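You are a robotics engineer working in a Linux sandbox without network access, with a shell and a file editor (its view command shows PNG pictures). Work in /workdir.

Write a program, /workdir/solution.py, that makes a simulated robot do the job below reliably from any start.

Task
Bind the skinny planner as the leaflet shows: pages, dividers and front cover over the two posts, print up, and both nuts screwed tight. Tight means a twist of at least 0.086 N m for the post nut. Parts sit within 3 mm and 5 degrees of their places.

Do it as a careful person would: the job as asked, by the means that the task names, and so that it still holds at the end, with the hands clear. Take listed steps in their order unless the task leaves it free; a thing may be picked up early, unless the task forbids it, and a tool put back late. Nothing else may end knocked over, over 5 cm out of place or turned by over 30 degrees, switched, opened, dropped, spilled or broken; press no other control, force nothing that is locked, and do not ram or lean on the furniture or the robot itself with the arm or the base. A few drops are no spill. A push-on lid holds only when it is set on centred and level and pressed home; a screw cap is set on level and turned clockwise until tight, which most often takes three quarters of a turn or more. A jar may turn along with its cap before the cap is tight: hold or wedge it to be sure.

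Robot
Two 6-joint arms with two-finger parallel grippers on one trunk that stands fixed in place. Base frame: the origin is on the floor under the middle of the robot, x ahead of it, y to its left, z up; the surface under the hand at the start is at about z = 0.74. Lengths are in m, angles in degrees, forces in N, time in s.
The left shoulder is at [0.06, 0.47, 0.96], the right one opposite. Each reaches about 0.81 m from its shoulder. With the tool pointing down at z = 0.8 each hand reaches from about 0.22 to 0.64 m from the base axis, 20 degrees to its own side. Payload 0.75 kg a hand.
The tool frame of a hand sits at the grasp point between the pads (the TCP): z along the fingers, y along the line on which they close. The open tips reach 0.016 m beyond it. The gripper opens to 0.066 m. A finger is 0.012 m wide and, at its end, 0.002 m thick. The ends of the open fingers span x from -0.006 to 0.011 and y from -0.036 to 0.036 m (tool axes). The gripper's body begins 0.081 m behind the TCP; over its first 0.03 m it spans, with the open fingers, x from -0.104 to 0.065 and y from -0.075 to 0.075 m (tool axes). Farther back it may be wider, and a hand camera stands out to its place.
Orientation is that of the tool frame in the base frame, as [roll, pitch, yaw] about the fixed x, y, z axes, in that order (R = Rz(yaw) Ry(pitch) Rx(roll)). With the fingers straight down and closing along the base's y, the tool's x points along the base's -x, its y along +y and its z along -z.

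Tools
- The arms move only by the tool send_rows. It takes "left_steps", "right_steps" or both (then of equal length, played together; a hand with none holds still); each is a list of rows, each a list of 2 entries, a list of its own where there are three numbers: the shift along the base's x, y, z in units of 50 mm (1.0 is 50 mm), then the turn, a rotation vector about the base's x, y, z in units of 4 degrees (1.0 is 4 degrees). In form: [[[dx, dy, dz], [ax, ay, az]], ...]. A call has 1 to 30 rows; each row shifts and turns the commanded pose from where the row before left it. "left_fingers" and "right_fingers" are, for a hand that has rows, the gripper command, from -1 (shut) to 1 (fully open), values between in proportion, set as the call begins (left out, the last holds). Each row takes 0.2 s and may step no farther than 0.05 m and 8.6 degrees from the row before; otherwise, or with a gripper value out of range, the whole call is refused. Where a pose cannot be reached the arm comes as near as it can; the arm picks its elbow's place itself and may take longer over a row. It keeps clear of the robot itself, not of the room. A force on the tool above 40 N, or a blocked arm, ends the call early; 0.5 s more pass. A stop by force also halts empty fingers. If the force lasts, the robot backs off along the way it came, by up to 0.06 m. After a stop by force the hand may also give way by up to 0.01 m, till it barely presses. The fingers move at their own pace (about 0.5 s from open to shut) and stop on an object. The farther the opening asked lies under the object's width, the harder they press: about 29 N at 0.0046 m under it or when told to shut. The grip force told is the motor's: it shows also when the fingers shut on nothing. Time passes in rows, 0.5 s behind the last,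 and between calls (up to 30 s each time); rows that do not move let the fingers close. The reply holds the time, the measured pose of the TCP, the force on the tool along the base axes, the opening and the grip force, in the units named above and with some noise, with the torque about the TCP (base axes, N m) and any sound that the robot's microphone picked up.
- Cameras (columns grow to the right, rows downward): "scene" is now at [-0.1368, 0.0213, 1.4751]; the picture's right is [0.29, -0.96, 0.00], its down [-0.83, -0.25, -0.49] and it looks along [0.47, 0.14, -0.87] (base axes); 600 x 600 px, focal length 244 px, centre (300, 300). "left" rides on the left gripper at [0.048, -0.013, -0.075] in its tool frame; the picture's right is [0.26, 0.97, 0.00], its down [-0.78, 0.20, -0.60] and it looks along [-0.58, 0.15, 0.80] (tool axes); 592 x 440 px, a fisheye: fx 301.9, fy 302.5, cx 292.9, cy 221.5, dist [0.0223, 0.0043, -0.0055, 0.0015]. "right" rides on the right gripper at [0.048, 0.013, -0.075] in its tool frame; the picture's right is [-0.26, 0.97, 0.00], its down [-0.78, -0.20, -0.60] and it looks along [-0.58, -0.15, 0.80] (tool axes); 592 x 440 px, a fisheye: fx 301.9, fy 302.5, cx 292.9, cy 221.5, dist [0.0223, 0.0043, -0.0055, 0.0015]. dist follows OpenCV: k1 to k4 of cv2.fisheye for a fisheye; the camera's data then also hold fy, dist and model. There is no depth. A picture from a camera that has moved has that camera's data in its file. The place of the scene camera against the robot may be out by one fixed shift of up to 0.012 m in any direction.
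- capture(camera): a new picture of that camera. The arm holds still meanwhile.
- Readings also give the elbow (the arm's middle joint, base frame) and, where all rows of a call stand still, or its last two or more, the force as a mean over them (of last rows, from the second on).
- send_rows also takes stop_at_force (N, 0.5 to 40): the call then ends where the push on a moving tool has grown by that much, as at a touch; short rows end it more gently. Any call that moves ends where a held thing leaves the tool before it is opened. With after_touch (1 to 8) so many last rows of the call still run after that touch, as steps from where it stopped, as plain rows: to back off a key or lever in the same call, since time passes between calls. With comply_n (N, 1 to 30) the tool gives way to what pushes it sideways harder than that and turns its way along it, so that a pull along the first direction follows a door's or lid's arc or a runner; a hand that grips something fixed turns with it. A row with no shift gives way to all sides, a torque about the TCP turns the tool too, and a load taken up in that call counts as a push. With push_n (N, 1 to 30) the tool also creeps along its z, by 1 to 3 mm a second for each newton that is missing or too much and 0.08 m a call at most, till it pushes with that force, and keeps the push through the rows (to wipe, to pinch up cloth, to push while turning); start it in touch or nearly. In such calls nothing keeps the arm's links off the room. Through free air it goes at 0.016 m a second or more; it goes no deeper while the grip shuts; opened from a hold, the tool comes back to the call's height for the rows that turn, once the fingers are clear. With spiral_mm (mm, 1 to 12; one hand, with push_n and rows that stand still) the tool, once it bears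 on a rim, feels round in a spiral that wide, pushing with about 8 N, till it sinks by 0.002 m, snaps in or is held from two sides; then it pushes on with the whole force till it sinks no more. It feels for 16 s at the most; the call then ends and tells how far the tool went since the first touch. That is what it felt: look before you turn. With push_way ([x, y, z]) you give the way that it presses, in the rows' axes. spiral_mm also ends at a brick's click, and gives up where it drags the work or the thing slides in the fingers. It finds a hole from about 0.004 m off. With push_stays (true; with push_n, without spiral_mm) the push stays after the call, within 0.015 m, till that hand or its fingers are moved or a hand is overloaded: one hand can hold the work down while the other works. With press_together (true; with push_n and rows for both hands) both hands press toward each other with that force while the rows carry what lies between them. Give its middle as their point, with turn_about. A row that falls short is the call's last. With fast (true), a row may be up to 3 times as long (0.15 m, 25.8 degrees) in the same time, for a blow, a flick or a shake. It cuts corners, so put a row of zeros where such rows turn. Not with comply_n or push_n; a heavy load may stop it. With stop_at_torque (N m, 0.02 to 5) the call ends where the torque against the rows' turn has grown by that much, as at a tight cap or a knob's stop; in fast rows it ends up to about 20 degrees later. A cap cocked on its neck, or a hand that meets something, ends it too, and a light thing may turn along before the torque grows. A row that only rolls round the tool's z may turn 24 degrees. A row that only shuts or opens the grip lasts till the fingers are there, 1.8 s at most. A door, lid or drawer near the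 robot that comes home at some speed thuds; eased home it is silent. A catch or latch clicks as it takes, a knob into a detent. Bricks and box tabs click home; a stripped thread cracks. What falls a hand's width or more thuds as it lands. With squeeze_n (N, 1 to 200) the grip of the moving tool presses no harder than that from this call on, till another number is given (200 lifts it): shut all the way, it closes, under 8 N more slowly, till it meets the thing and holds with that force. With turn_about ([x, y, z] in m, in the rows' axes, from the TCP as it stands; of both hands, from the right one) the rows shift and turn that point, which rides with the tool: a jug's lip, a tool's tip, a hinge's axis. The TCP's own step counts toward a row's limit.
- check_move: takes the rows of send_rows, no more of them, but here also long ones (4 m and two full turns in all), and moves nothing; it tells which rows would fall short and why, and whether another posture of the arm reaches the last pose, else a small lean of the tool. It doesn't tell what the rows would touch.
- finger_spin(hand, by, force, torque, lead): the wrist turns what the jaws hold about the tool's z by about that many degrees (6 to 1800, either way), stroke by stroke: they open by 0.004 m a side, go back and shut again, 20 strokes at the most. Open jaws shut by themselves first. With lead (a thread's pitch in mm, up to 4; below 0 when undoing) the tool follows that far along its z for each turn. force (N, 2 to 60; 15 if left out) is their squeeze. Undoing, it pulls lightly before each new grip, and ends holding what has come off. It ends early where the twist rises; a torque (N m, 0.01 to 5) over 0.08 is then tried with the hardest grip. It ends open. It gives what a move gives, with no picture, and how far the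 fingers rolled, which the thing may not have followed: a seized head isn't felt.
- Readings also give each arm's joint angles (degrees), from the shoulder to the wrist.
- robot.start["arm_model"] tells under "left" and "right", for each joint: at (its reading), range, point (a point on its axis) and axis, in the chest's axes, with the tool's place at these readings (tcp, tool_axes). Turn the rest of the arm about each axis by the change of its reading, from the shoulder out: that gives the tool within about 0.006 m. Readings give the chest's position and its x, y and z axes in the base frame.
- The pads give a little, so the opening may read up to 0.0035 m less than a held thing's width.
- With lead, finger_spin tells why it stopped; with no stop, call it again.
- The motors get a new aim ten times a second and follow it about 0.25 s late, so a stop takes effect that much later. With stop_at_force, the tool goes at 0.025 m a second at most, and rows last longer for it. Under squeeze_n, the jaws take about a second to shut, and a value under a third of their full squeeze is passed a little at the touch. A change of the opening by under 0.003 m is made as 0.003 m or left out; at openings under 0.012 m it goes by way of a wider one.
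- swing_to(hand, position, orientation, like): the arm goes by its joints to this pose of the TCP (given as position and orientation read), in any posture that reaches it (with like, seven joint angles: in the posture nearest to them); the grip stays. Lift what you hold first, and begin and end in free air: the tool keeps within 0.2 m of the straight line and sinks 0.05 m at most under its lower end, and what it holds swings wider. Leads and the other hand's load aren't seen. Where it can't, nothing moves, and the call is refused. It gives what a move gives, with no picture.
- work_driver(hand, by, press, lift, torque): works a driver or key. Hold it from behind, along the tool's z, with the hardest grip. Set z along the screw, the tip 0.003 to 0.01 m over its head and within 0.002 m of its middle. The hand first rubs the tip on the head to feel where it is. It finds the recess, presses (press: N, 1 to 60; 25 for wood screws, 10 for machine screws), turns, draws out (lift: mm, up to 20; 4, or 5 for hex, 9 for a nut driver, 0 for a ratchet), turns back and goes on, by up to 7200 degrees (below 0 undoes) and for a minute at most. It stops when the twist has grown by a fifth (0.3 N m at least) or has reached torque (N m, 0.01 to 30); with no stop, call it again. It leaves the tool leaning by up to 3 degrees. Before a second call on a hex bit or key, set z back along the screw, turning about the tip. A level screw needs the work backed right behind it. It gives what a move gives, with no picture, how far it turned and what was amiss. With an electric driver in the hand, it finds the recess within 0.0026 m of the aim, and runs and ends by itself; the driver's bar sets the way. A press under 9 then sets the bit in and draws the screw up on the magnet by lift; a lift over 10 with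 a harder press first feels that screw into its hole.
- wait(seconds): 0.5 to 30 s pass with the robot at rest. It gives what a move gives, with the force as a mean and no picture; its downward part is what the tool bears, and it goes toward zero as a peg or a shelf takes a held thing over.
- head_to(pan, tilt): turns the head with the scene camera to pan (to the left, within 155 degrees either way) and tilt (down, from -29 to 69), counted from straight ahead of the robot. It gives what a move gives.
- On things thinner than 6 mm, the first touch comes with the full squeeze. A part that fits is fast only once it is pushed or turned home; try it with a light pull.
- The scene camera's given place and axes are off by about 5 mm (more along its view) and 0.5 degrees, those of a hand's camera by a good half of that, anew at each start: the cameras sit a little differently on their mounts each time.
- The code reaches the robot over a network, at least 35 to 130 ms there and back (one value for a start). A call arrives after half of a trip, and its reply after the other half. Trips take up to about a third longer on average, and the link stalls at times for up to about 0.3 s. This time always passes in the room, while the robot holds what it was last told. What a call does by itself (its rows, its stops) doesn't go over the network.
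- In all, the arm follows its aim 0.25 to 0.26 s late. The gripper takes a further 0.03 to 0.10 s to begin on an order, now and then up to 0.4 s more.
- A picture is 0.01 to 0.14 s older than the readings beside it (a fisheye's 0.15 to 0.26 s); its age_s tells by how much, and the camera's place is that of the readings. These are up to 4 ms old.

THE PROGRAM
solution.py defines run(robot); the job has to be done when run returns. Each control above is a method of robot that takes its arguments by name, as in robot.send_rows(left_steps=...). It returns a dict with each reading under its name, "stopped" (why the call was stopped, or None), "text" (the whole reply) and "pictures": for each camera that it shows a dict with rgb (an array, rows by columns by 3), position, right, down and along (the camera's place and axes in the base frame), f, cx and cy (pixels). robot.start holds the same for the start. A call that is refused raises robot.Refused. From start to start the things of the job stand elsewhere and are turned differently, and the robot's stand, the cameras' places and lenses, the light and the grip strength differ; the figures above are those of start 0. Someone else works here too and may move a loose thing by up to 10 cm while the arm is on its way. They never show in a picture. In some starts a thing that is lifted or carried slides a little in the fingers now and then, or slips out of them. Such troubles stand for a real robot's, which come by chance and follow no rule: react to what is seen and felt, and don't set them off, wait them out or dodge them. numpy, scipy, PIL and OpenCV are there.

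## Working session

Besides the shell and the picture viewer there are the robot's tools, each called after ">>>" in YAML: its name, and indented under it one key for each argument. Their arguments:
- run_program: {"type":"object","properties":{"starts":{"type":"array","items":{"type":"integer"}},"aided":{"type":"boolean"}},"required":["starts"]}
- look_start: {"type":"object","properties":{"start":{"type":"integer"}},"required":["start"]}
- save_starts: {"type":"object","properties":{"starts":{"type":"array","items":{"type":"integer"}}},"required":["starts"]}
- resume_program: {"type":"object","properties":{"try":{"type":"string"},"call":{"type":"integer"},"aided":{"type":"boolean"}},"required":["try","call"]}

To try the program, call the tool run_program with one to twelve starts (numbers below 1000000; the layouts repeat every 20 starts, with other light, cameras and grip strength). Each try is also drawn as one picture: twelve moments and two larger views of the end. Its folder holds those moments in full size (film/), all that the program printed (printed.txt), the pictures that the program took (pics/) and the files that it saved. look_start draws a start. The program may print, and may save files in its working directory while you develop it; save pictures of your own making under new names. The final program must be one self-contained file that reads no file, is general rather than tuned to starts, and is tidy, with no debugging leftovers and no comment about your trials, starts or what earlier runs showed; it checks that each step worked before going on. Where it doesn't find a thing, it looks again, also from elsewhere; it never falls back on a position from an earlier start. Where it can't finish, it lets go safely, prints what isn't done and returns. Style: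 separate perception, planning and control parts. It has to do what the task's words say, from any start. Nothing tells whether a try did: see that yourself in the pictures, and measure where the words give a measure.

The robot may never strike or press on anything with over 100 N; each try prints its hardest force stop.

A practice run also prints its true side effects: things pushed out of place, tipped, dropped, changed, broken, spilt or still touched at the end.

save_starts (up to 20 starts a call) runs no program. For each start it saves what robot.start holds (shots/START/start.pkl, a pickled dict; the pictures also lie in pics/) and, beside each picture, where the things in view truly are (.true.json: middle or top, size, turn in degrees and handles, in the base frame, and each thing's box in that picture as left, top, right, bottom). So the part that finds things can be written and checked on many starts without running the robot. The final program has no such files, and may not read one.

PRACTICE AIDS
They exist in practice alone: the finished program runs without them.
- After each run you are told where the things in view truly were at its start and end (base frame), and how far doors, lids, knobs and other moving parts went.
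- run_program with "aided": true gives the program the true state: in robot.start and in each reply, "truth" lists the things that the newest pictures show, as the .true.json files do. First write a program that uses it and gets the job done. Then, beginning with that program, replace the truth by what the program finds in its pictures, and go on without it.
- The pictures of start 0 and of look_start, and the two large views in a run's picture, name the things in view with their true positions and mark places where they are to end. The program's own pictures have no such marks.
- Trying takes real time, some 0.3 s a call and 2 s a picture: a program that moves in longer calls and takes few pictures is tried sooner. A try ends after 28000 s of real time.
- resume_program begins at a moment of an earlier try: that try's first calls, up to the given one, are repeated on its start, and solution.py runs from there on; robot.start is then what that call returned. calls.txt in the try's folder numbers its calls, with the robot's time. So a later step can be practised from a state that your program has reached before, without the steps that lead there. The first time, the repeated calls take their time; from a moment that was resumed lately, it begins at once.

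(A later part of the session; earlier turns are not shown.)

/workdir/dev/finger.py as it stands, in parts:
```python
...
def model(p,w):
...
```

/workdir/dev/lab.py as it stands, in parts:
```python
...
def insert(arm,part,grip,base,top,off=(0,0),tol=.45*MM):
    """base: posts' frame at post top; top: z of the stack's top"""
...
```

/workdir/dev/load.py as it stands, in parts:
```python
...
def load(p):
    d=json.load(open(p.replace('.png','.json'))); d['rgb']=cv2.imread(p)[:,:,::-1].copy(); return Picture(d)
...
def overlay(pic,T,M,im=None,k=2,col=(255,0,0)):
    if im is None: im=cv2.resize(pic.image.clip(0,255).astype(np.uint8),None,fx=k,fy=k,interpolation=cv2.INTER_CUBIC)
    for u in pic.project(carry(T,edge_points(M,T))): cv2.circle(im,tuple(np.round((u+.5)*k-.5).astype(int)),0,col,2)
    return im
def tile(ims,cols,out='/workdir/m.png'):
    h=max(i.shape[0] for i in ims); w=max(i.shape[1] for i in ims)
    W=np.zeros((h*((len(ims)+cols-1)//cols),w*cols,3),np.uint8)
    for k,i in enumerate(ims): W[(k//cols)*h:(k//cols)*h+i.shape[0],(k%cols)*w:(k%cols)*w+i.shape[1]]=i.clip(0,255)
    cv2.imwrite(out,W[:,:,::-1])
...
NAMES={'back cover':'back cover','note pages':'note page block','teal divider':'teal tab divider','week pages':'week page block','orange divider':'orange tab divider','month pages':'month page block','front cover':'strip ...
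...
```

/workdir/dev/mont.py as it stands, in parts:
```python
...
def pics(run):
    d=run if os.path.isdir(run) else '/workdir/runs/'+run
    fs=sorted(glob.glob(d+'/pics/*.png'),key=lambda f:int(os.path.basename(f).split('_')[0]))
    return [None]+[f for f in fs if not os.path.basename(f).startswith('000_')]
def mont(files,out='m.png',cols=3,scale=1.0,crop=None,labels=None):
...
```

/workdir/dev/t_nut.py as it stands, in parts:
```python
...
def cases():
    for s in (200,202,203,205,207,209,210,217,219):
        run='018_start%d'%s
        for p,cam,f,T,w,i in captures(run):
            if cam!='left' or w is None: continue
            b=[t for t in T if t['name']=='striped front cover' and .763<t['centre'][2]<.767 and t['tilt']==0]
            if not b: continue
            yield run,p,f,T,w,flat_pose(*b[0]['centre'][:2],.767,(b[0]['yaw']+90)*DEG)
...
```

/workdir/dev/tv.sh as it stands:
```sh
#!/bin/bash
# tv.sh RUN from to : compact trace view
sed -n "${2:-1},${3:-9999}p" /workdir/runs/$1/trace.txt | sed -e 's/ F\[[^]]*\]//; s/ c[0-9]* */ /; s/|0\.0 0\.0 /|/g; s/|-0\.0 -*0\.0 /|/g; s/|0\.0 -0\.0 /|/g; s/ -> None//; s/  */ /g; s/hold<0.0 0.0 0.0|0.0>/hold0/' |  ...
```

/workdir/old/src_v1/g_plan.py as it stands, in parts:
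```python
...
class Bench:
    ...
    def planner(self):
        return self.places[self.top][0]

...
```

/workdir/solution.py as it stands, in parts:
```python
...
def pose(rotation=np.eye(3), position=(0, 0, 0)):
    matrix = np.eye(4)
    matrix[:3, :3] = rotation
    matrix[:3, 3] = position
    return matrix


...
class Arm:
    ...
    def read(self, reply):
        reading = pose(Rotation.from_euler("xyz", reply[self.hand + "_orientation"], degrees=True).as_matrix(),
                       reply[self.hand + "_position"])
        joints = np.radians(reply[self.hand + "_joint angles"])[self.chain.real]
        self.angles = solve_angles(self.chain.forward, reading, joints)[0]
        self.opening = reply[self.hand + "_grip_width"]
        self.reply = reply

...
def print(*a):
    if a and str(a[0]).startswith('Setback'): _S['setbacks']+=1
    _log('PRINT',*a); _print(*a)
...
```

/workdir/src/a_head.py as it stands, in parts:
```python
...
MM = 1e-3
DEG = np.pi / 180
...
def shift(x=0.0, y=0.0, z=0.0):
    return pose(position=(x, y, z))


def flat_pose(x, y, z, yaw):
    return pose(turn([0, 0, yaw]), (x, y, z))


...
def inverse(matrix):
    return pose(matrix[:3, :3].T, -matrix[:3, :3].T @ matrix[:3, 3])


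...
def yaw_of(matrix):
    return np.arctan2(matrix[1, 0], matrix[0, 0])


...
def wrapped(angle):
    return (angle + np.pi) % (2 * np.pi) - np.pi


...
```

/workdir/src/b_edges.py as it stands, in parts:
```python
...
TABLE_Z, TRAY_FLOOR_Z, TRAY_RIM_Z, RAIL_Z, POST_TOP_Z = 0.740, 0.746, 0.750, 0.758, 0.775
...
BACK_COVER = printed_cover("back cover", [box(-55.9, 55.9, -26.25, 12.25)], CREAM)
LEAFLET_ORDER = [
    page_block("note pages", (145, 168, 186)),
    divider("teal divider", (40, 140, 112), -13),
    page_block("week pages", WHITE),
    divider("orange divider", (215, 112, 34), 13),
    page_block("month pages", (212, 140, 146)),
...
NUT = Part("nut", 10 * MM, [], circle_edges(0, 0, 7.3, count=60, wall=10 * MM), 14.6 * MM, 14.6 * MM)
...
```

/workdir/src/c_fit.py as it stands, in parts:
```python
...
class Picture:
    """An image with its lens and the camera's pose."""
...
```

```bash
cd /workdir && n=$(grep -n "bind_sheet front" runs/018_start219/trace.txt | head -1 | cut -d: -f1); dev/tv.sh 018_start219 $((n+14)) $((n+125)) 170 | grep -v "look_with_load\|choose_leg"
```

```text
 484.0 p69 TRUE strifron(251,154,809|67,t1)
 484.0 p69 = sight_held front cover <247.3 154.4 810.9|-0.3 0.2 66.6> -> fit 0.91 <247.5 155.0 810.8|-0.6 0.5 66.6> 
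 484.0 p69 = sight_level_sheet month pages <334.4 144.2 764.0|66.5> 
 484.0 p69 = sight_sheet month pages <334.4 144.2 764.0|66.5> -> fit 0.84 <338.4 143.4 760.6|0.6 0.2 66.5> 
 484.0 p69 = sight_posts <338.4 143.4 771.6|66.5> -> fit 0.46 <337.8 143.9 771.6|66.1> 
 509.8 p69 = set_on left T<337.9 142.1 786.7|-0.3 0.3 -113.5> err [-2.1 1.4 -4.9 0.5 0.6 0.3] 
 509.8 p70 TRUE backcove(334,145,757|67,t0) notepage(335,145,745|67,t0) tealtab(337,149,749|67,t0) weekpage(335,145,753|67,t0) orantab(337,149,757|67,t0) montpage(335,144
 509.8 p70 = sight_held front cover <336.0 144.7 769.6|0.7 -0.3 66.8> -> fit 0.97 <336.0 144.6 773.9|9.6 0.3 67.1> 
 513.5 p71 TRUE strifron(254,152,817|66,t0)
 513.5 p71 = sight_held front cover <250.2 153.2 818.9|-0.5 0.3 65.8> -> fit 0.92 <250.2 153.2 818.9|-0.3 0.4 65.8> 
 513.5 p71 = sight_level_sheet month pages <338.4 143.4 760.6|66.5> -> fit 0.79 <335.4 145.0 760.2|0.2 0.1 66.7> 
 513.5 p71 = sight_sheet month pages <338.4 143.4 760.6|66.5> -> fit 0.85 <341.3 123.1 749.7|31.2 -2.6 69.5> (3s cpu)
 513.5 p71 = sight_posts <335.4 145.0 771.2|66.7> -> fit 0.41 <335.6 145.6 771.2|66.3> 
 536.3 p71 = set_on left T<333.9 144.1 781.9|8.8 1.0 -113.4> err [ 0.6 -1.3 2.6 -0.3 -0.2 0.1] 
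 536.3 p72 TRUE strifron(340,142,776|67,t1)
 536.3 p73 = sight_held front cover <335.8 143.7 776.5|-0.4 0.1 66.9> -> fit 0.95 <335.6 143.8 777.1|1.1 0.3 66.9> 
 539.9 p74 TRUE strifron(252,153,815|67,t0)
 539.9 p74 = sight_held front cover <248.7 154.5 816.8|-0.4 0.3 66.6> -> fit 0.92 <248.7 154.5 816.8|-0.3 0.3 66.6> 
 539.9 p74 = sight_level_sheet month pages <335.4 145.0 760.2|66.7> -> fit 0.78 <334.4 145.3 760.0|0.1 0.0 67.7> 
 539.9 p74 = sight_sheet month pages <335.4 145.0 760.2|66.7> -> fit 0.55 <300.7 142.0 767.0|0.7 -7.0 156.9> (3s cpu)
 539.9 p74 = sight_posts <334.4 145.3 771.0|67.7> -> fit 0.56 <333.0 145.4 771.0|67.8> 
 562.3 p74 = set_on left T<331.4 144.4 780.9|10.4 1.1 -112.3> err [ 1.2 -1.1 4.1 -0.4 -0.5 0.1] 
 562.3 p75 TRUE orantab(335,151,757|68,t0) montpage(333,146,761|68,t0) strifron(338,143,776|68,t0)
 562.3 p75 = sight_held front cover <334.3 144.1 777.9|-0.6 0.1 67.9> -> fit 0.95 <334.2 144.1 778.0|-0.6 0.2 68.0> 
 565.7 p76 TRUE backcove(331,146,757|66,t0) notepage(332,146,745|66,t0) tealtab(334,150,749|66,t0) weekpage(331,147,753|66,t0) strifron(250,152,816|68,t0)
 565.7 p77 = sight_held front cover <246.0 152.7 818.5|-0.4 0.3 67.7> -> fit 0.92 <246.0 152.7 818.5|-0.2 0.4 67.7> 
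 565.7 p77 = sight_level_sheet month pages <334.4 145.3 760.0|67.7> -> fit 0.78 <332.2 146.7 759.7|0.1 0.0 66.2> 
 565.7 p77 = sight_sheet month pages <334.4 145.3 760.0|67.7> -> fit 0.53 <297.9 144.2 766.3|-0.1 -6.6 156.1> (3s cpu)
 565.7 p77 = sight_posts <332.2 146.7 770.7|66.2> -> fit 0.40 <331.4 146.4 770.7|66.8> 
 582.7 p77 = set_on left T<330.5 145.8 780.6|10.6 1.2 -113.9> err [ 1.1 -1.6 4.3 -0.3 -0.2 0.1] 
 582.7 p78 TRUE strifron(337,144,776|66,t0)
 582.7 p79 = sight_held front cover <333.0 145.3 777.8|-0.4 0.1 66.4> -> fit 0.95 <332.9 145.3 777.8|-0.4 0.2 66.4> 
 586.2 p80 TRUE backcove(329,149,757|68,t0) notepage(330,149,745|68,t0) tealtab(332,153,749|68,t0) weekpage(329,150,753|68,t0) orantab(331,154,757|68,t0) montpage(329,149
 586.2 p80 = sight_held front cover <245.3 157.5 818.7|-0.3 0.0 66.4> -> fit 0.92 <245.3 157.5 818.7|-0.3 0.1 66.4> 
 586.2 p80 = sight_level_sheet month pages <332.2 146.7 759.7|66.2> -> fit 0.75 <330.3 149.5 759.5|0.1 0.1 68.3> 
 586.2 p80 = sight_sheet month pages <332.2 146.7 759.7|66.2> 
 586.2 p80 = sight_posts <330.3 149.5 770.5|68.3> -> fit 0.00 <330.3 149.5 770.5|68.3> 
 607.0 p80 = set_on left T<328.7 148.5 780.4|10.7 1.3 -111.8> err [ 0.8 -1.9 4.5 -0.3 -0.7 -0.1] 
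 607.0 p81 TRUE strifron(335,146,777|68,t1)
 607.0 p81 = sight_held front cover <331.0 147.4 778.1|-0.7 -0.0 68.2> -> fit 0.94 <331.0 147.4 778.2|-0.7 -0.0 68.2> 
 607.0 p81 ! thread_sheet Setback the front cover didn't go onto the posts
 607.0 p81 ! bind_sheet Setback the front cover didn't go onto the posts
 607.0 p81 PRINT Setback: the front cover didn't go onto the posts.
 614.2 p81 > put_down <333.9 -8.1 756.1|0.0 6.9 177.5>
 622.0 p81 = lower_and_let_go <333.9 -8.1 756.1|0.0 6.9 177.5> 0.001 toolT<335.5 -13.8 827.4|10.3 -5.5 -2.7> w65.5 
 622.0 p81 > bind_sheet front cover
 630.7 p82 TRUE backcove(326,152,757|70,t0) notepage(327,152,745|70,t0) tealtab(328,156,749|70,t0) weekpage(326,153,753|71,t0) orantab(327,157,757|71,t0) montpage(325,152
 630.7 p83 = sight_sheet front cover <333.9 -8.1 756.1|0.0 6.9 177.5> -> fit 0.84 <335.7 -10.9 756.5|0.2 6.9 177.5> 
 639.6 p83 = pick front cover leg 0.4 left hold0 <335.7 -10.9 756.5|0.2 6.9 177.5>-><330.3 149.5 778.0|68.3> last toolT<337.8 -13.2 821.7|0.7 7.6 178.4> w55.4 gripT<-1.2 
 639.6 p83 > thread_sheet 
 649.6 p84 TRUE strifron(422,139,805|68,t1)
 649.6 p85 = sight_held front cover <417.8 140.7 806.4|-0.6 0.4 68.6> -> fit 1.00 <418.1 141.2 806.3|-0.9 -0.2 68.0> 
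 649.6 p85 = sight_level_sheet month pages <330.3 149.5 759.5|68.3> 
 649.6 p85 = sight_sheet month pages <330.3 149.5 759.5|68.3> 
 653.6 p86 TRUE strifron(273,180,811|68,t1)
 653.6 p87 = sight_held front cover <269.1 181.0 813.0|-0.4 0.6 68.3> -> fit 1.00 <269.1 181.0 812.9|-0.4 0.6 68.3> 
 653.6 p87 = sight_level_sheet month pages <330.3 149.5 759.5|68.3> 
 653.6 p87 = sight_sheet month pages <330.3 149.5 759.5|68.3> -> fit 0.58 <337.4 178.3 756.0|-5.9 1.0 -108.7> (3s cpu)
 658.9 p88 TRUE strifron(423,147,796|68,t1)
 658.9 p88 = sight_held front cover <418.8 149.4 796.7|0.3 -0.4 67.8> -> fit 1.00 <418.8 149.4 796.7|0.4 -0.4 67.8> 
 658.9 p88 = sight_level_sheet month pages <330.3 149.5 759.5|68.3> 
 658.9 p88 = sight_sheet month pages <330.3 149.5 759.5|68.3> (2s cpu)
 664.6 p89 TRUE strifron(273,178,809|69,t1)
 664.6 p90 = sight_held front cover <268.7 178.7 811.2|-0.7 0.7 68.7> -> fit 1.00 <268.7 178.7 811.1|-0.7 0.7 68.7> 
 664.6 p90 = sight_level_sheet month pages <330.3 149.5 759.5|68.3> 
 664.6 p90 = sight_sheet month pages <330.3 149.5 759.5|68.3> -> fit 0.66 <345.9 177.7 744.3|-11.4 1.2 -108.4> (3s cpu)
 670.0 p91 TRUE strifron(423,143,796|68,t1)
 670.0 p91 = sight_held front cover <419.1 145.5 797.2|0.6 -0.1 68.0> -> fit 1.00 <419.1 145.5 797.2|0.6 -0.1 68.0> 
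 670.0 p91 = sight_level_sheet month pages <330.3 149.5 759.5|68.3> 
 670.0 p91 = sight_sheet month pages <330.3 149.5 759.5|68.3> 
 670.0 p91 ! thread_sheet Setback the front cover didn't go onto the posts
 670.0 p91 ! bind_sheet Setback the front cover didn't go onto the posts
 670.0 p91 PRINT Setback: the front cover didn't go onto the posts.
 681.6 p91 > put_down <335.4 -10.9 756.3|0.0 7.2 177.5>
 689.7 p91 = lower_and_let_go <335.4 -10.9 756.3|0.0 7.2 177.5> 0.001 toolT<338.2 -14.9 821.0|1.2 7.8 177.6> w66.0 
 689.7 p91 > bind_sheet front cover
 689.7 p91 > find month pages
 698.0 p92 TRUE strifron(341,-14,755|177,t7)
 698.0 p92 = spot_sheets month pages 0.764 [0.12, 0.62, -0.45, 0.85] 0.55 False -> [<334.5 156.7 764.0|71.2>] 
 698.0 p92 > overview <334.5 156.7 764.0|71.2>
 702.1 p94 = overview -> . 
 702.1 p94 = spot_sheets month pages 0.764 [0.1345, 0.5345, -0.04335, 0.3567] 0.55 False -> [<322.7 154.3 764.0|71.2>, <331.0 178.8 764.0|-108.9>] 
 705.5 p96 = sight_sheet month pages <322.7 154.3 764.0|71.2> -> fit 0.69 <326.9 169.5 761.4|6.1 -0.4 -109.0> 
 705.5 p96 = find -> <326.9 169.5 764.0|-109.0> 
 715.3 p98 = sight_sheet front cover <335.4 -10.9 756.3|0.0 7.2 177.5> -> fit 0.85 <337.3 -12.1 756.5|0.1 7.0 177.1> 
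 723.9 p98 = pick front cover leg 0.3 left hold0 <337.3 -12.1 756.5|0.1 7.0 177.1>-><326.9 169.5 778.0|-109.0> last toolT<340.9 -16.1 821.1|0.1 7.2 176.9> w55.4 gripT<-2.
 723.9 p98 > thread_sheet 
 727.8 p99 TRUE strifron(395,134,808|251,t0)
 727.8 p99 = sight_held front cover <390.9 137.3 809.9|0.8 -0.1 -108.8> -> fit 0.94 <390.6 136.6 809.9|0.3 -0.7 -109.1> 
 727.8 p99 = sight_level_sheet month pages <326.9 169.5 764.0|-109.0> -> fit 0.75 <326.0 170.1 763.0|0.3 -0.1 -109.1> 
 727.8 p99 = sight_sheet month pages <326.9 169.5 764.0|-109.0> 
 727.8 p99 = sight_posts <325.8 170.2 774.5|-109.0> -> fit 0.44 <325.9 170.9 774.5|-108.9> 
 746.0 p99 = set_on left T<326.9 173.3 786.8|0.5 0.6 -108.7> err [-0.2 -0.4 -0.1 0. 0.1 0.2] 
 746.0 p100 TRUE strifron(330,168,776|251,t0)
```

```bash
cd /workdir && cat dev/load.py; cat dev/t_nut.py; grep -h "end cpu" runs/018*/trace.txt; cp solution.py old/sol018.py; ls runs/018_start219 runs/018_start219/pics | head -20; cat dev/build.py
```

```text
import json,glob,pickle,sys,os
for _f in sorted(glob.glob('/workdir/src/*.py')): exec(compile(open(_f).read(),_f,'exec'))
from scipy.optimize import least_squares
np.set_printoptions(precision=2,suppress=True,linewidth=200)
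def load(p):
    d=json.load(open(p.replace('.png','.json'))); d['rgb']=cv2.imread(p)[:,:,::-1].copy(); return Picture(d)
def toolT(r,h): return pose(Rotation.from_euler('xyz',r[h+'_orientation'],degrees=True).as_matrix(),r[h+'_position'])
def show(T): return '%s %s'%(np.round(T[:3,3]*1e3,1),np.round(Rotation.from_matrix(T[:3,:3]).as_euler('xyz',degrees=True),2))
def overlay(pic,T,M,im=None,k=2,col=(255,0,0)):
    if im is None: im=cv2.resize(pic.image.clip(0,255).astype(np.uint8),None,fx=k,fy=k,interpolation=cv2.INTER_CUBIC)
    for u in pic.project(carry(T,edge_points(M,T))): cv2.circle(im,tuple(np.round((u+.5)*k-.5).astype(int)),0,col,2)
    return im
def tile(ims,cols,out='/workdir/m.png'):
    h=max(i.shape[0] for i in ims); w=max(i.shape[1] for i in ims)
    W=np.zeros((h*((len(ims)+cols-1)//cols),w*cols,3),np.uint8)
    for k,i in enumerate(ims): W[(k//cols)*h:(k//cols)*h+i.shape[0],(k%cols)*w:(k%cols)*w+i.shape[1]]=i.clip(0,255)
    cv2.imwrite(out,W[:,:,::-1])
def rect(pic,T,xr,yr,res,z=0):
    X,Y=np.meshgrid(np.arange(xr[0],xr[1],res),np.arange(yr[1],yr[0],-res))
    return pic.sample(pic.project(carry(T,np.stack([X,Y,np.full_like(X,z)],-1)))).clip(0,255).astype(np.uint8)
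def readlog(run):
    out=[]
    with open(f'/workdir/runs/{run}/log.pkl','rb') as f:
        while True:
            try: out.append(pickle.load(f))
            except EOFError: return out
NAMES={'back cover':'back cover','note pages':'note page block','teal divider':'teal tab divider','week pages':'week page block','orange divider':'orange tab divider','month pages':'month page block','front cover':'striped front cover'}
def truth(s,cam='scene'): return json.load(open(f'/workdir/shots/{s}/pics/000_{cam}.true.json'))['things']
def start(s): return pickle.load(open(f'/workdir/shots/{s}/start.pkl','rb'))
def true_place(T,part):
    t=[t for t in T if t['name']==NAMES[part.name]]
    return flat_pose(*t[0]['centre'][:2],t[0]['foot_top_z'][0]+part.thickness,(t[0]['yaw']+90)*DEG) if t else None
def all_truth(s):
    T=[]
    for c in ('scene','left','right'):
        for t in truth(s,c):
            if not any(u['name']==t['name'] and np.hypot(*np.subtract(u['centre'],t['centre'])[:2])<.02 for u in T): T.append(t)
    return T
def told_mount(cam):
    s=1 if cam=='left' else -1
    return pose(nearest_rotation(np.array([[.26*s,.97,0],[-.78,.2*s,-.6],[-.58,.15*s,.8]]).T),[.048,-.013*s,-.075])
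def captures(run):
    """(p index, camera, file, truth, opening, call)"""
    sys.path.insert(0,'/workdir/dev'); import mont
    L=readlog(run); P=mont.pics(run); p=0; w={'left':.066,'right':.066}; out=[]
    for i,(n,k,r) in enumerate(L):
        if isinstance(r,dict):
            for h in w: w[h]=r.get(h+'_grip_width',w[h])
        if n=='capture':
            p+=1; out.append((p,k['camera'],P[p],r.get('truth',[]),w.get(k['camera']),i))
    return out
def load_hand(f,cam,w):
    pic=load(f)
    if cam!='scene': hide_fingers(pic,told_mount(cam),w)
    g=load(os.path.dirname(f)+f'/000_{cam}.png'); pic.image*=white_balance(g).astype(np.float32)
    return pic
exec(open('/workdir/dev/load.py').read())
cv2.setNumThreads(1)
COVER=LEAFLET_ORDER[-1]
def cases():
    for s in (200,202,203,205,207,209,210,217,219):
        run='018_start%d'%s
        for p,cam,f,T,w,i in captures(run):
            if cam!='left' or w is None: continue
            b=[t for t in T if t['name']=='striped front cover' and .763<t['centre'][2]<.767 and t['tilt']==0]
            if not b: continue
            yield run,p,f,T,w,flat_pose(*b[0]['centre'][:2],.767,(b[0]['yaw']+90)*DEG)
def near_edges(post):
    E=COVER.edges
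    return E[np.linalg.norm(E[:,:2]-POSTS[post][:2],axis=1)<60*MM]
out=[]
for run,p,f,T,w,P in cases():
    d=json.load(open(f.replace('.png','.json')))
    if d['position'][2]>.93 or np.hypot(*(np.array(d['position'])-P[:3,3])[:2])>.13: continue
    pic=load_hand(f,'left',w)
    nuts=[t for t in T if t['name']=='post nut']
    post=int(np.argmin([np.hypot(*(carry(P,q)-carry(pic.pose@inverse(told_mount('left')),[0,0,0]))[:2]) for q in POSTS]))
    E=near_edges(post) if w<.03 else COVER.edges
    fit=best_fit(pic,E,[shift(x*MM,y*MM,3*MM)@P for x in (-6,0,6) for y in (-6,0,6)],[6*MM]*3+[2*DEG,2*DEG,4*DEG],SHEET_REACHES)
    fit=fit_edges(pic,E,fit.place,[6*MM]*3+[2*DEG,2*DEG,4*DEG],(3,2,2))
    on=[[t['centre'][2] for t in nuts if np.hypot(*(carry(P,q)[:2]-t['centre'][:2]))<.004 and t['centre'][2]<.785] for q in POSTS]
    out.append((run,p,f,w,post,fit.place,fit.support,[o[0] if o else None for o in on]))
pickle.dump(out,open('/workdir/dev/nutcases.pkl','wb'))
print(len(out)); 
for lo,hi in ((0,.02),(.02,.03),(.03,.07)): print(lo,np.percentile([o[6] for o in out if lo<o[3]<=hi],[0,5,25,50,100]),len([o for o in out if lo<o[3]<=hi]))
1293.9 c773  p183 end cpu 78
1185.0 c736  p190     end cpu 39
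1280.8 c703  p144 end cpu 48
1370.8 c806  p227     end cpu 91
1497.7 c936  p302 end cpu 210
1259.3 c722  p182 end cpu 49
1449.7 c820  p247   end cpu 251
1502.5 c1402 p220   end cpu 231
1292.4 c771  p229 end cpu 110
1501.8 c812  p202     end cpu 86
runs/018_start219:
calls.txt
film
film.png
log.pkl
pics
printed.txt
solution.py
trace.txt

runs/018_start219/pics:
000_left.json
000_left.png
000_right.json
000_right.png
000_scene.json
000_scene.png
002_left.json
002_left.png
004_right.json
import sys,glob
s='\n\n'.join(open(f).read().strip('\n')+'\n' for f in sorted(glob.glob('/workdir/src/*.py')))
for f in sys.argv[1:]: s+='\n\n'+open(f).read()
open('/workdir/solution.py','w').write(s); compile(s,'solution.py','exec'); print(len(s.splitlines()),'lines')
```

```bash
cd /workdir && cat dev/mont.py && cat > dev/replay.py <<'EOF'
"""replay.py RUN : replays a traced run offline and stores the arguments of its perception calls in RUN/cases.pkl"""
import sys,os,pickle,tempfile,copy
sys.path.insert(0,'/workdir/dev')
import numpy as np,cv2,mont
run=sys.argv[1]; D='/workdir/runs/'+run
L=[]
with open(D+'/log.pkl','rb') as f:
    while True:
        try: L.append(pickle.load(f))
        except EOFError: break
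P=mont.pics(run)
class End(BaseException): pass
class Fake:
    class Refused(Exception): pass
    def __init__(s): s.start=L[0][2]; s.i=0; s.p=0; s.truth=[]
    def __getattr__(s,name):
        def call(**k):
            s.i+=1
            if s.i>=len(L): raise End
            n,k0,r=L[s.i]
            if n!=name: print('DIVERGED',s.i,n,name); raise End
            if isinstance(r,str): raise s.Refused(r[8:])
            if n=='capture':
                s.p+=1; r=copy.deepcopy(r); r['pictures'][k['camera']]['rgb']=cv2.imread(P[s.p])[:,:,::-1].copy(); s.truth=r.get('truth',[])
            return r
        return call
os.chdir(tempfile.mkdtemp())
G={'__name__':'sol'}; import types; m=types.ModuleType('sol'); sys.modules['sol']=m; G=m.__dict__
exec(compile(open(D+'/solution.py').read(),'sol','exec'),G)
G['_print']=lambda *a:None
R=Fake(); cases=[]; B=[]
init=G['Picture'].__init__
def pinit(s,data,gains=1.0): init(s,data,gains); s.gains=gains; s.p=R.p; s.truth=R.truth
G['Picture'].__init__=pinit
def state(b):
    n=b.bench
    return dict(planner=None if n.planner is None else n.planner.copy(),bound=[p.name for p in n.bound],trays=list(n.trays),places={p.name:list(v) for p,v in n.places.items()},
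      hand=b.arm.hand if b.arm else None,opening=b.arm.opening if b.arm else None,tool=b.arm.tool if b.arm else None,load=b.load.part.name if b.load else None)
def hook(name):
    f=getattr(G['Binder'],name)
    def g(b,picture,*a):
        c=dict(kind=name,run=run,p=picture.p,file=P[picture.p],gains=picture.gains,pose=picture.pose.copy(),free=np.packbits(picture.free),truth=picture.truth,before=state(b),args=[x.name if hasattr(x,'name') else x for x in a])
        r=f(b,picture,*a); c.update(result=r,after=state(b),pose_after=picture.pose.copy()); cases.append(c); return r
    setattr(G['Binder'],name,g)
for n in ('sight_planner','measure','post_frame','note_if_bound'):
    if hasattr(G['Binder'],n): hook(n)
binit=G['Binder'].__init__
def bi(b,r): binit(b,r); B.append(b)
G['Binder'].__init__=bi
try: G['run'](R)
except End: pass
b=B[0]
models={a.hand:dict(errors=a.model.errors,mount=a.model.mount) for a in b.arms}
pickle.dump(dict(cases=cases,models=models),open('/workdir/dev/cases/%s.pkl'%run,'wb')); print(run,R.i,len(L),len(cases))
EOF
mkdir -p dev/cases; time (ls runs | grep '^018' | OMP_NUM_THREADS=1 OPENBLAS_NUM_THREADS=1 xargs -P2 -n1 timeout 560 python dev/replay.py)
```

```text
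"""mont.py RUN cols scale p p p  (p = capture count column of trace.txt)"""
import sys,glob,os
from PIL import Image, ImageDraw
def pics(run):
    d=run if os.path.isdir(run) else '/workdir/runs/'+run
    fs=sorted(glob.glob(d+'/pics/*.png'),key=lambda f:int(os.path.basename(f).split('_')[0]))
    return [None]+[f for f in fs if not os.path.basename(f).startswith('000_')]
def mont(files,out='m.png',cols=3,scale=1.0,crop=None,labels=None):
    ims=[Image.open(f).convert('RGB') for f in files]
    if crop: ims=[i.crop(crop) for i in ims]
    w,h=max(i.width for i in ims),max(i.height for i in ims); w=int(w*scale);h=int(h*scale)
    W=Image.new('RGB',(cols*w,((len(ims)+cols-1)//cols)*h))
    for k,(i,f) in enumerate(zip(ims,labels or files)):
        i=i.resize((int(i.width*scale),int(i.height*scale)),Image.LANCZOS); ImageDraw.Draw(i).text((3,3),f.split('/')[-1],fill=(255,255,0))
        W.paste(i,((k%cols)*w,(k//cols)*h))
    W.save(out)
if __name__=='__main__':
    if os.path.exists('/workdir/m.png'): os.remove('/workdir/m.png')
    P=pics(sys.argv[1]); cols=int(sys.argv[2]); sc=float(sys.argv[3])
    mont([P[int(n)] for n in sys.argv[4:]],'/workdir/m.png',cols,sc,labels=['p'+n for n in sys.argv[4:]])
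018_start202 735 736 95
018_start200 772 773 87
018_start203 702 703 90
018_start205 805 806 98
018_start209 722 723 74
018_start207 935 936 118
018_start210 819 820 107
Still running in the background as job /tmp/bash_jobs.1000/c1d4bec12844 (pid 6348).
```

```bash
cd /workdir && cat > dev/cases.py <<'EOF'
exec(open('/workdir/dev/load.py').read())
cv2.setNumThreads(1)
PARTS={p.name:p for p in [BACK_COVER,*LEAFLET_ORDER,NUT]}
def all_cases(kind=None,pat='*'):
    out=[]
    for f in sorted(glob.glob('/workdir/dev/cases/%s.pkl'%pat)):
        out+=[c for c in pickle.load(open(f,'rb'))['cases'] if kind is None or c['kind']==kind]
    return out
def picture_of(c):
    d=json.load(open(c['file'].replace('.png','.json'))); d['rgb']=cv2.imread(c['file'])[:,:,::-1].copy()
    p=Picture(d,c['gains']); p.pose=c['pose'].copy(); p.free=np.unpackbits(c['free'])[:p.free.size].reshape(p.free.shape); return p
def true_pose(c,name,z=0):
    t=[t for t in c['truth'] if t['name']==NAMES[name]]
    if not t: return None
    T=flat_pose(*t[0]['centre'][:2],z,(t[0]['yaw']+90)*DEG)
    return T@shift(-5.5*MM) if 'divider' in name else T
EOF
sleep 200; cat /tmp/bash_jobs.1000/c1d4bec12844/stdout | tail -4
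```

```text
018_start210 819 820 107
018_start214 1401 1402 94
018_start217 770 771 95
018_start219 811 812 108
```

```bash
cd /workdir && cat > dev/t_pl1.py <<'EOF'
exec(open('/workdir/dev/cases.py').read())
C=all_cases('sight_planner')
from collections import defaultdict
G=defaultdict(list)
for c in C:
    T=true_pose(c,c['before']['bound'][-1])
    if T is None: continue
    A=c['after']['planner']; z=TABLE_Z+sum(PARTS[n].thickness for n in c['before']['bound'])
    G[c['run']].append((c,np.r_[(A-T)[:2,3]*1e3,(A[2,3]-z)*1e3,wrapped(yaw_of(A)-yaw_of(T))/DEG],np.r_[(c['before']['planner']-T)[:2,3]*1e3,wrapped(yaw_of(c['before']['planner'])-yaw_of(T))/DEG]))
for run,g in G.items():
    med=np.median([x[1] for x in g],0)
    print(run,len(g),med)
    for c,e,b in g:
        d=e-med
        if np.hypot(*d[:2])>1.8 or abs(e[2])>1 or abs(d[3])>1.5 or not c['result']: print('   p%d'%c['p'],c['before']['bound'][-1],c['before']['load'],c['result'],'err',d,'guess',b-med[[0,1,3]])
EOF
python dev/t_pl1.py
```

```text
018_start200 25 [ 5.93 -0.27 -0.16  0.19]
   p38 back cover note pages True err [ 0.07 -1.87  0.01  0.17] guess [-2.61 -0.47  0.03]
   p151 front cover None False err [-0.39  0.08 -0.02 -0.02] guess [-4.45  1.39  7.03]
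018_start202 35 [-5.9  -4.6  -0.25 -0.68]
   p84 week pages orange divider True err [ 2.43  1.8  -3.34  0.29] guess [ 0.39 -1.55  0.77]
   p90 week pages orange divider True err [ 1.8   0.92 -3.32  0.25] guess [3.43 0.8  0.29]
   p94 week pages orange divider True err [ 2.05  1.38 -3.67  0.19] guess [1.8  0.92 0.25]
   p189 front cover None False err [ 0.16  0.17 -0.03  0.21] guess [-4.05 -1.52 13.03]
018_start203 38 [3.81 4.04 0.05 0.67]
   p99 front cover None False err [ 0.07 -0.12 -0.02 -0.58] guess [-33.68 -42.04 -43.59]
   p115 front cover None False err [ 0.1   0.24 -0.   -0.17] guess [-12.96   9.81  -9.02]
   p118 front cover None False err [ 0.13  0.52  0.04 -0.27] guess [-36.66   1.8    1.77]
   p137 front cover None False err [ 0.32  0.12 -0.07  0.26] guess [-27.98   0.9   -6.67]
018_start205 27 [10.01  6.24  0.3   0.39]
   p64 note pages teal divider False err [18.7   4.31 -0.14 -7.34] guess [18.7   4.31 -7.34]
   p66 note pages teal divider False err [18.7   4.31 -0.14 -7.34] guess [18.7   4.31 -7.34]
   p68 note pages teal divider False err [18.7   4.31 -0.14 -7.34] guess [18.7   4.31 -7.34]
   p91 week pages orange divider True err [-0.3   2.73 -0.63  0.42] guess [-0.73 -0.19  0.43]
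   p98 orange divider month pages True err [-2.3   0.8  -0.1   0.32] guess [-2.36  0.75  0.3 ]
   p108 month pages front cover True err [-2.13  0.   -0.39  0.36] guess [-1.76  0.53  0.31]
   p160 front cover None False err [ 0.77 -0.39  0.31 -0.07] guess [-13.65  -7.13   7.18]
   p162 front cover None False err [-58.24 -79.05   0.11 -72.04] guess [-58.24 -79.05 -72.04]
   p163 front cover None False err [-0.99  1.26 -0.25  0.15] guess [-58.24 -79.05 -72.04]
   p192 front cover None False err [ 0.07 -0.7   0.16 -0.02] guess [ 79.37 -15.99 158.91]
   p197 front cover None True err [-0.1  -0.4   0.77 -0.25] guess [ 0.34  0.02 -0.07]
   p203 front cover None True err [ 0.08  0.17  0.95 -0.2 ] guess [-0.1  -0.4  -0.25]
018_start207 37 [ 4.03 -2.91 -0.31 -0.13]
   p124 front cover None False err [ 0.53  0.65 -0.18  0.01] guess [-42.09 -25.3    9.7 ]
   p172 front cover None False err [ 0.35 -0.09  0.06  0.29] guess [-20.04 -73.98 -63.32]
   p219 front cover None False err [-0.23 -0.33 -0.11  0.01] guess [-21.17  -1.79  -2.03]
   p267 front cover None False err [ 0.48 -0.36 -0.01  0.15] guess [-28.15  -8.62   2.12]
018_start209 31 [-2.51  5.05 -0.07  0.49]
   p91 front cover None False err [ 0.48 -1.36  0.5   0.  ] guess [-11.99   0.18  -1.77]
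   p115 front cover None False err [ 1.74 -1.02  0.38  0.18] guess [ 6.11 -0.05  7.93]
   p117 front cover None True err [ 1.72 -0.68  0.29  0.21] guess [ 1.74 -1.02  0.18]
   p136 front cover nut True err [-0.71  1.96 -0.62  0.  ] guess [-0.95  1.42 -0.04]
   p148 front cover None False err [-0.48  1.55 -0.76  0.16] guess [-3.71 10.96 10.  ]
   p153 front cover None False err [-0.23  1.26 -0.63  0.17] guess [-16.3   21.54  28.18]
   p164 front cover None False err [-0.35  1.25 -0.27 -0.42] guess [63.13 20.36 16.48]
018_start210 30 [ 2.68 -2.13  0.05 -0.3 ]
   p133 front cover None False err [ 0.13 -0.23  0.02  0.1 ] guess [-4.49 12.8  -5.54]
   p135 front cover None False err [-0.07  0.03  0.07 -0.06] guess [-15.55  11.94 -10.94]
   p145 front cover None False err [ 0.24  0.1  -0.2   0.37] guess [-18.26 -24.98   5.16]
   p157 front cover None False err [-0.59  0.94 -0.1  -0.22] guess [ 5.74 14.35 14.75]
018_start214 3 [-15.27  -6.54  -0.22  -1.12]
018_start217 30 [-5.57 -5.16 -0.03 -0.43]
   p147 front cover None False err [ 0.35 -0.15 -0.53  0.51] guess [-53.54 -42.37 -38.5 ]
   p160 front cover None False err [ 0.09  0.02 -0.08 -0.33] guess [-30.01  -7.03  -3.63]
   p210 front cover None False err [-0.26 -0.19 -0.27 -0.02] guess [-26.91 -15.47  20.19]
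   p221 front cover None False err [ 0.03  0.48 -0.41 -0.26] guess [-24.12 -20.46  58.73]
018_start219 38 [-4.59  2.25 -0.06  0.24]
   p69 month pages front cover True err [ 4.95 -1.81 -3.37  0.29] guess [ 0.97 -1.07  0.23]
   p71 month pages front cover True err [ 6.02 -2.29 -3.75 -0.49] guess [ 8.95 -3.81 -0.71]
   p74 month pages front cover True err [ 6.01 -1.96 -3.97 -0.53] guess [ 7.02 -2.29 -1.49]
   p77 month pages front cover True err [ 5.75 -2.53 -4.26 -0.04] guess [ 8.01 -3.96  1.47]
   p80 month pages front cover True err [ 5.86 -1.77 -4.45  0.04] guess [ 7.75 -4.53 -2.04]
   p85 month pages front cover False err [ 9.86 -4.77 -4.45 -2.96] guess [ 9.86 -4.77 -2.96]
   p87 month pages front cover False err [ 9.86 -4.77 -4.45 -2.96] guess [ 9.86 -4.77 -2.96]
   p88 month pages front cover False err [ 9.86 -4.77 -4.45 -2.96] guess [ 9.86 -4.77 -2.96]
   p90 month pages front cover False err [ 9.86 -4.77 -4.45 -2.96] guess [ 9.86 -4.77 -2.96]
   p91 month pages front cover False err [ 9.86 -4.77 -4.45 -2.96] guess [ 9.86 -4.77 -2.96]
   p99 month pages front cover True err [  5.43  15.98  -0.43 179.73] guess [  6.44  15.25 179.72]
   p102 month pages front cover False err [-0.91  0.7  -0.95 -0.3 ] guess [  5.43  15.98 179.73]
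   p104 month pages front cover True err [-2.6   0.53 -0.67 -0.32] guess [-0.91  0.7  -0.3 ]
   p106 month pages front cover True err [-3.24  0.36 -0.71 -0.54] guess [-2.6   0.53 -0.32]
   p108 month pages front cover True err [-2.46  0.33 -0.76  0.2 ] guess [-2.24  0.36  0.46]
   p114 month pages front cover True err [-1.88  0.38 -0.52 -0.02] guess [-0.36 -0.52  1.03]
   p138 front cover None False err [-0.21  0.27  0.1   0.2 ] guess [-25.   -71.31 -57.87]
   p191 front cover None False err [0.05 0.32 0.45 0.04] guess [  62.96  -54.31 -171.63]
```

```bash
cd /workdir && cat > dev/t_pl2.py <<'EOF'
exec(open('/workdir/dev/cases.py').read())
C={(c['run'][-3:],c['p']):c for c in all_cases('sight_planner')}
ims=[]
for k in (('219',69),('219',85),('202',84),('205',64),('205',66),('205',91)):
    c=C[k]; p=picture_of(c); part=PARTS[c['before']['bound'][-1]]
    p.image=p.image*(0.6+0.4*p.free[...,None])
    ims.append(overlay(p,inverse(p.pose)@c['before']['planner'],part.edges,k=1))
tile(ims,3)
EOF
python dev/t_pl2.py
```

```text
(no output)
```

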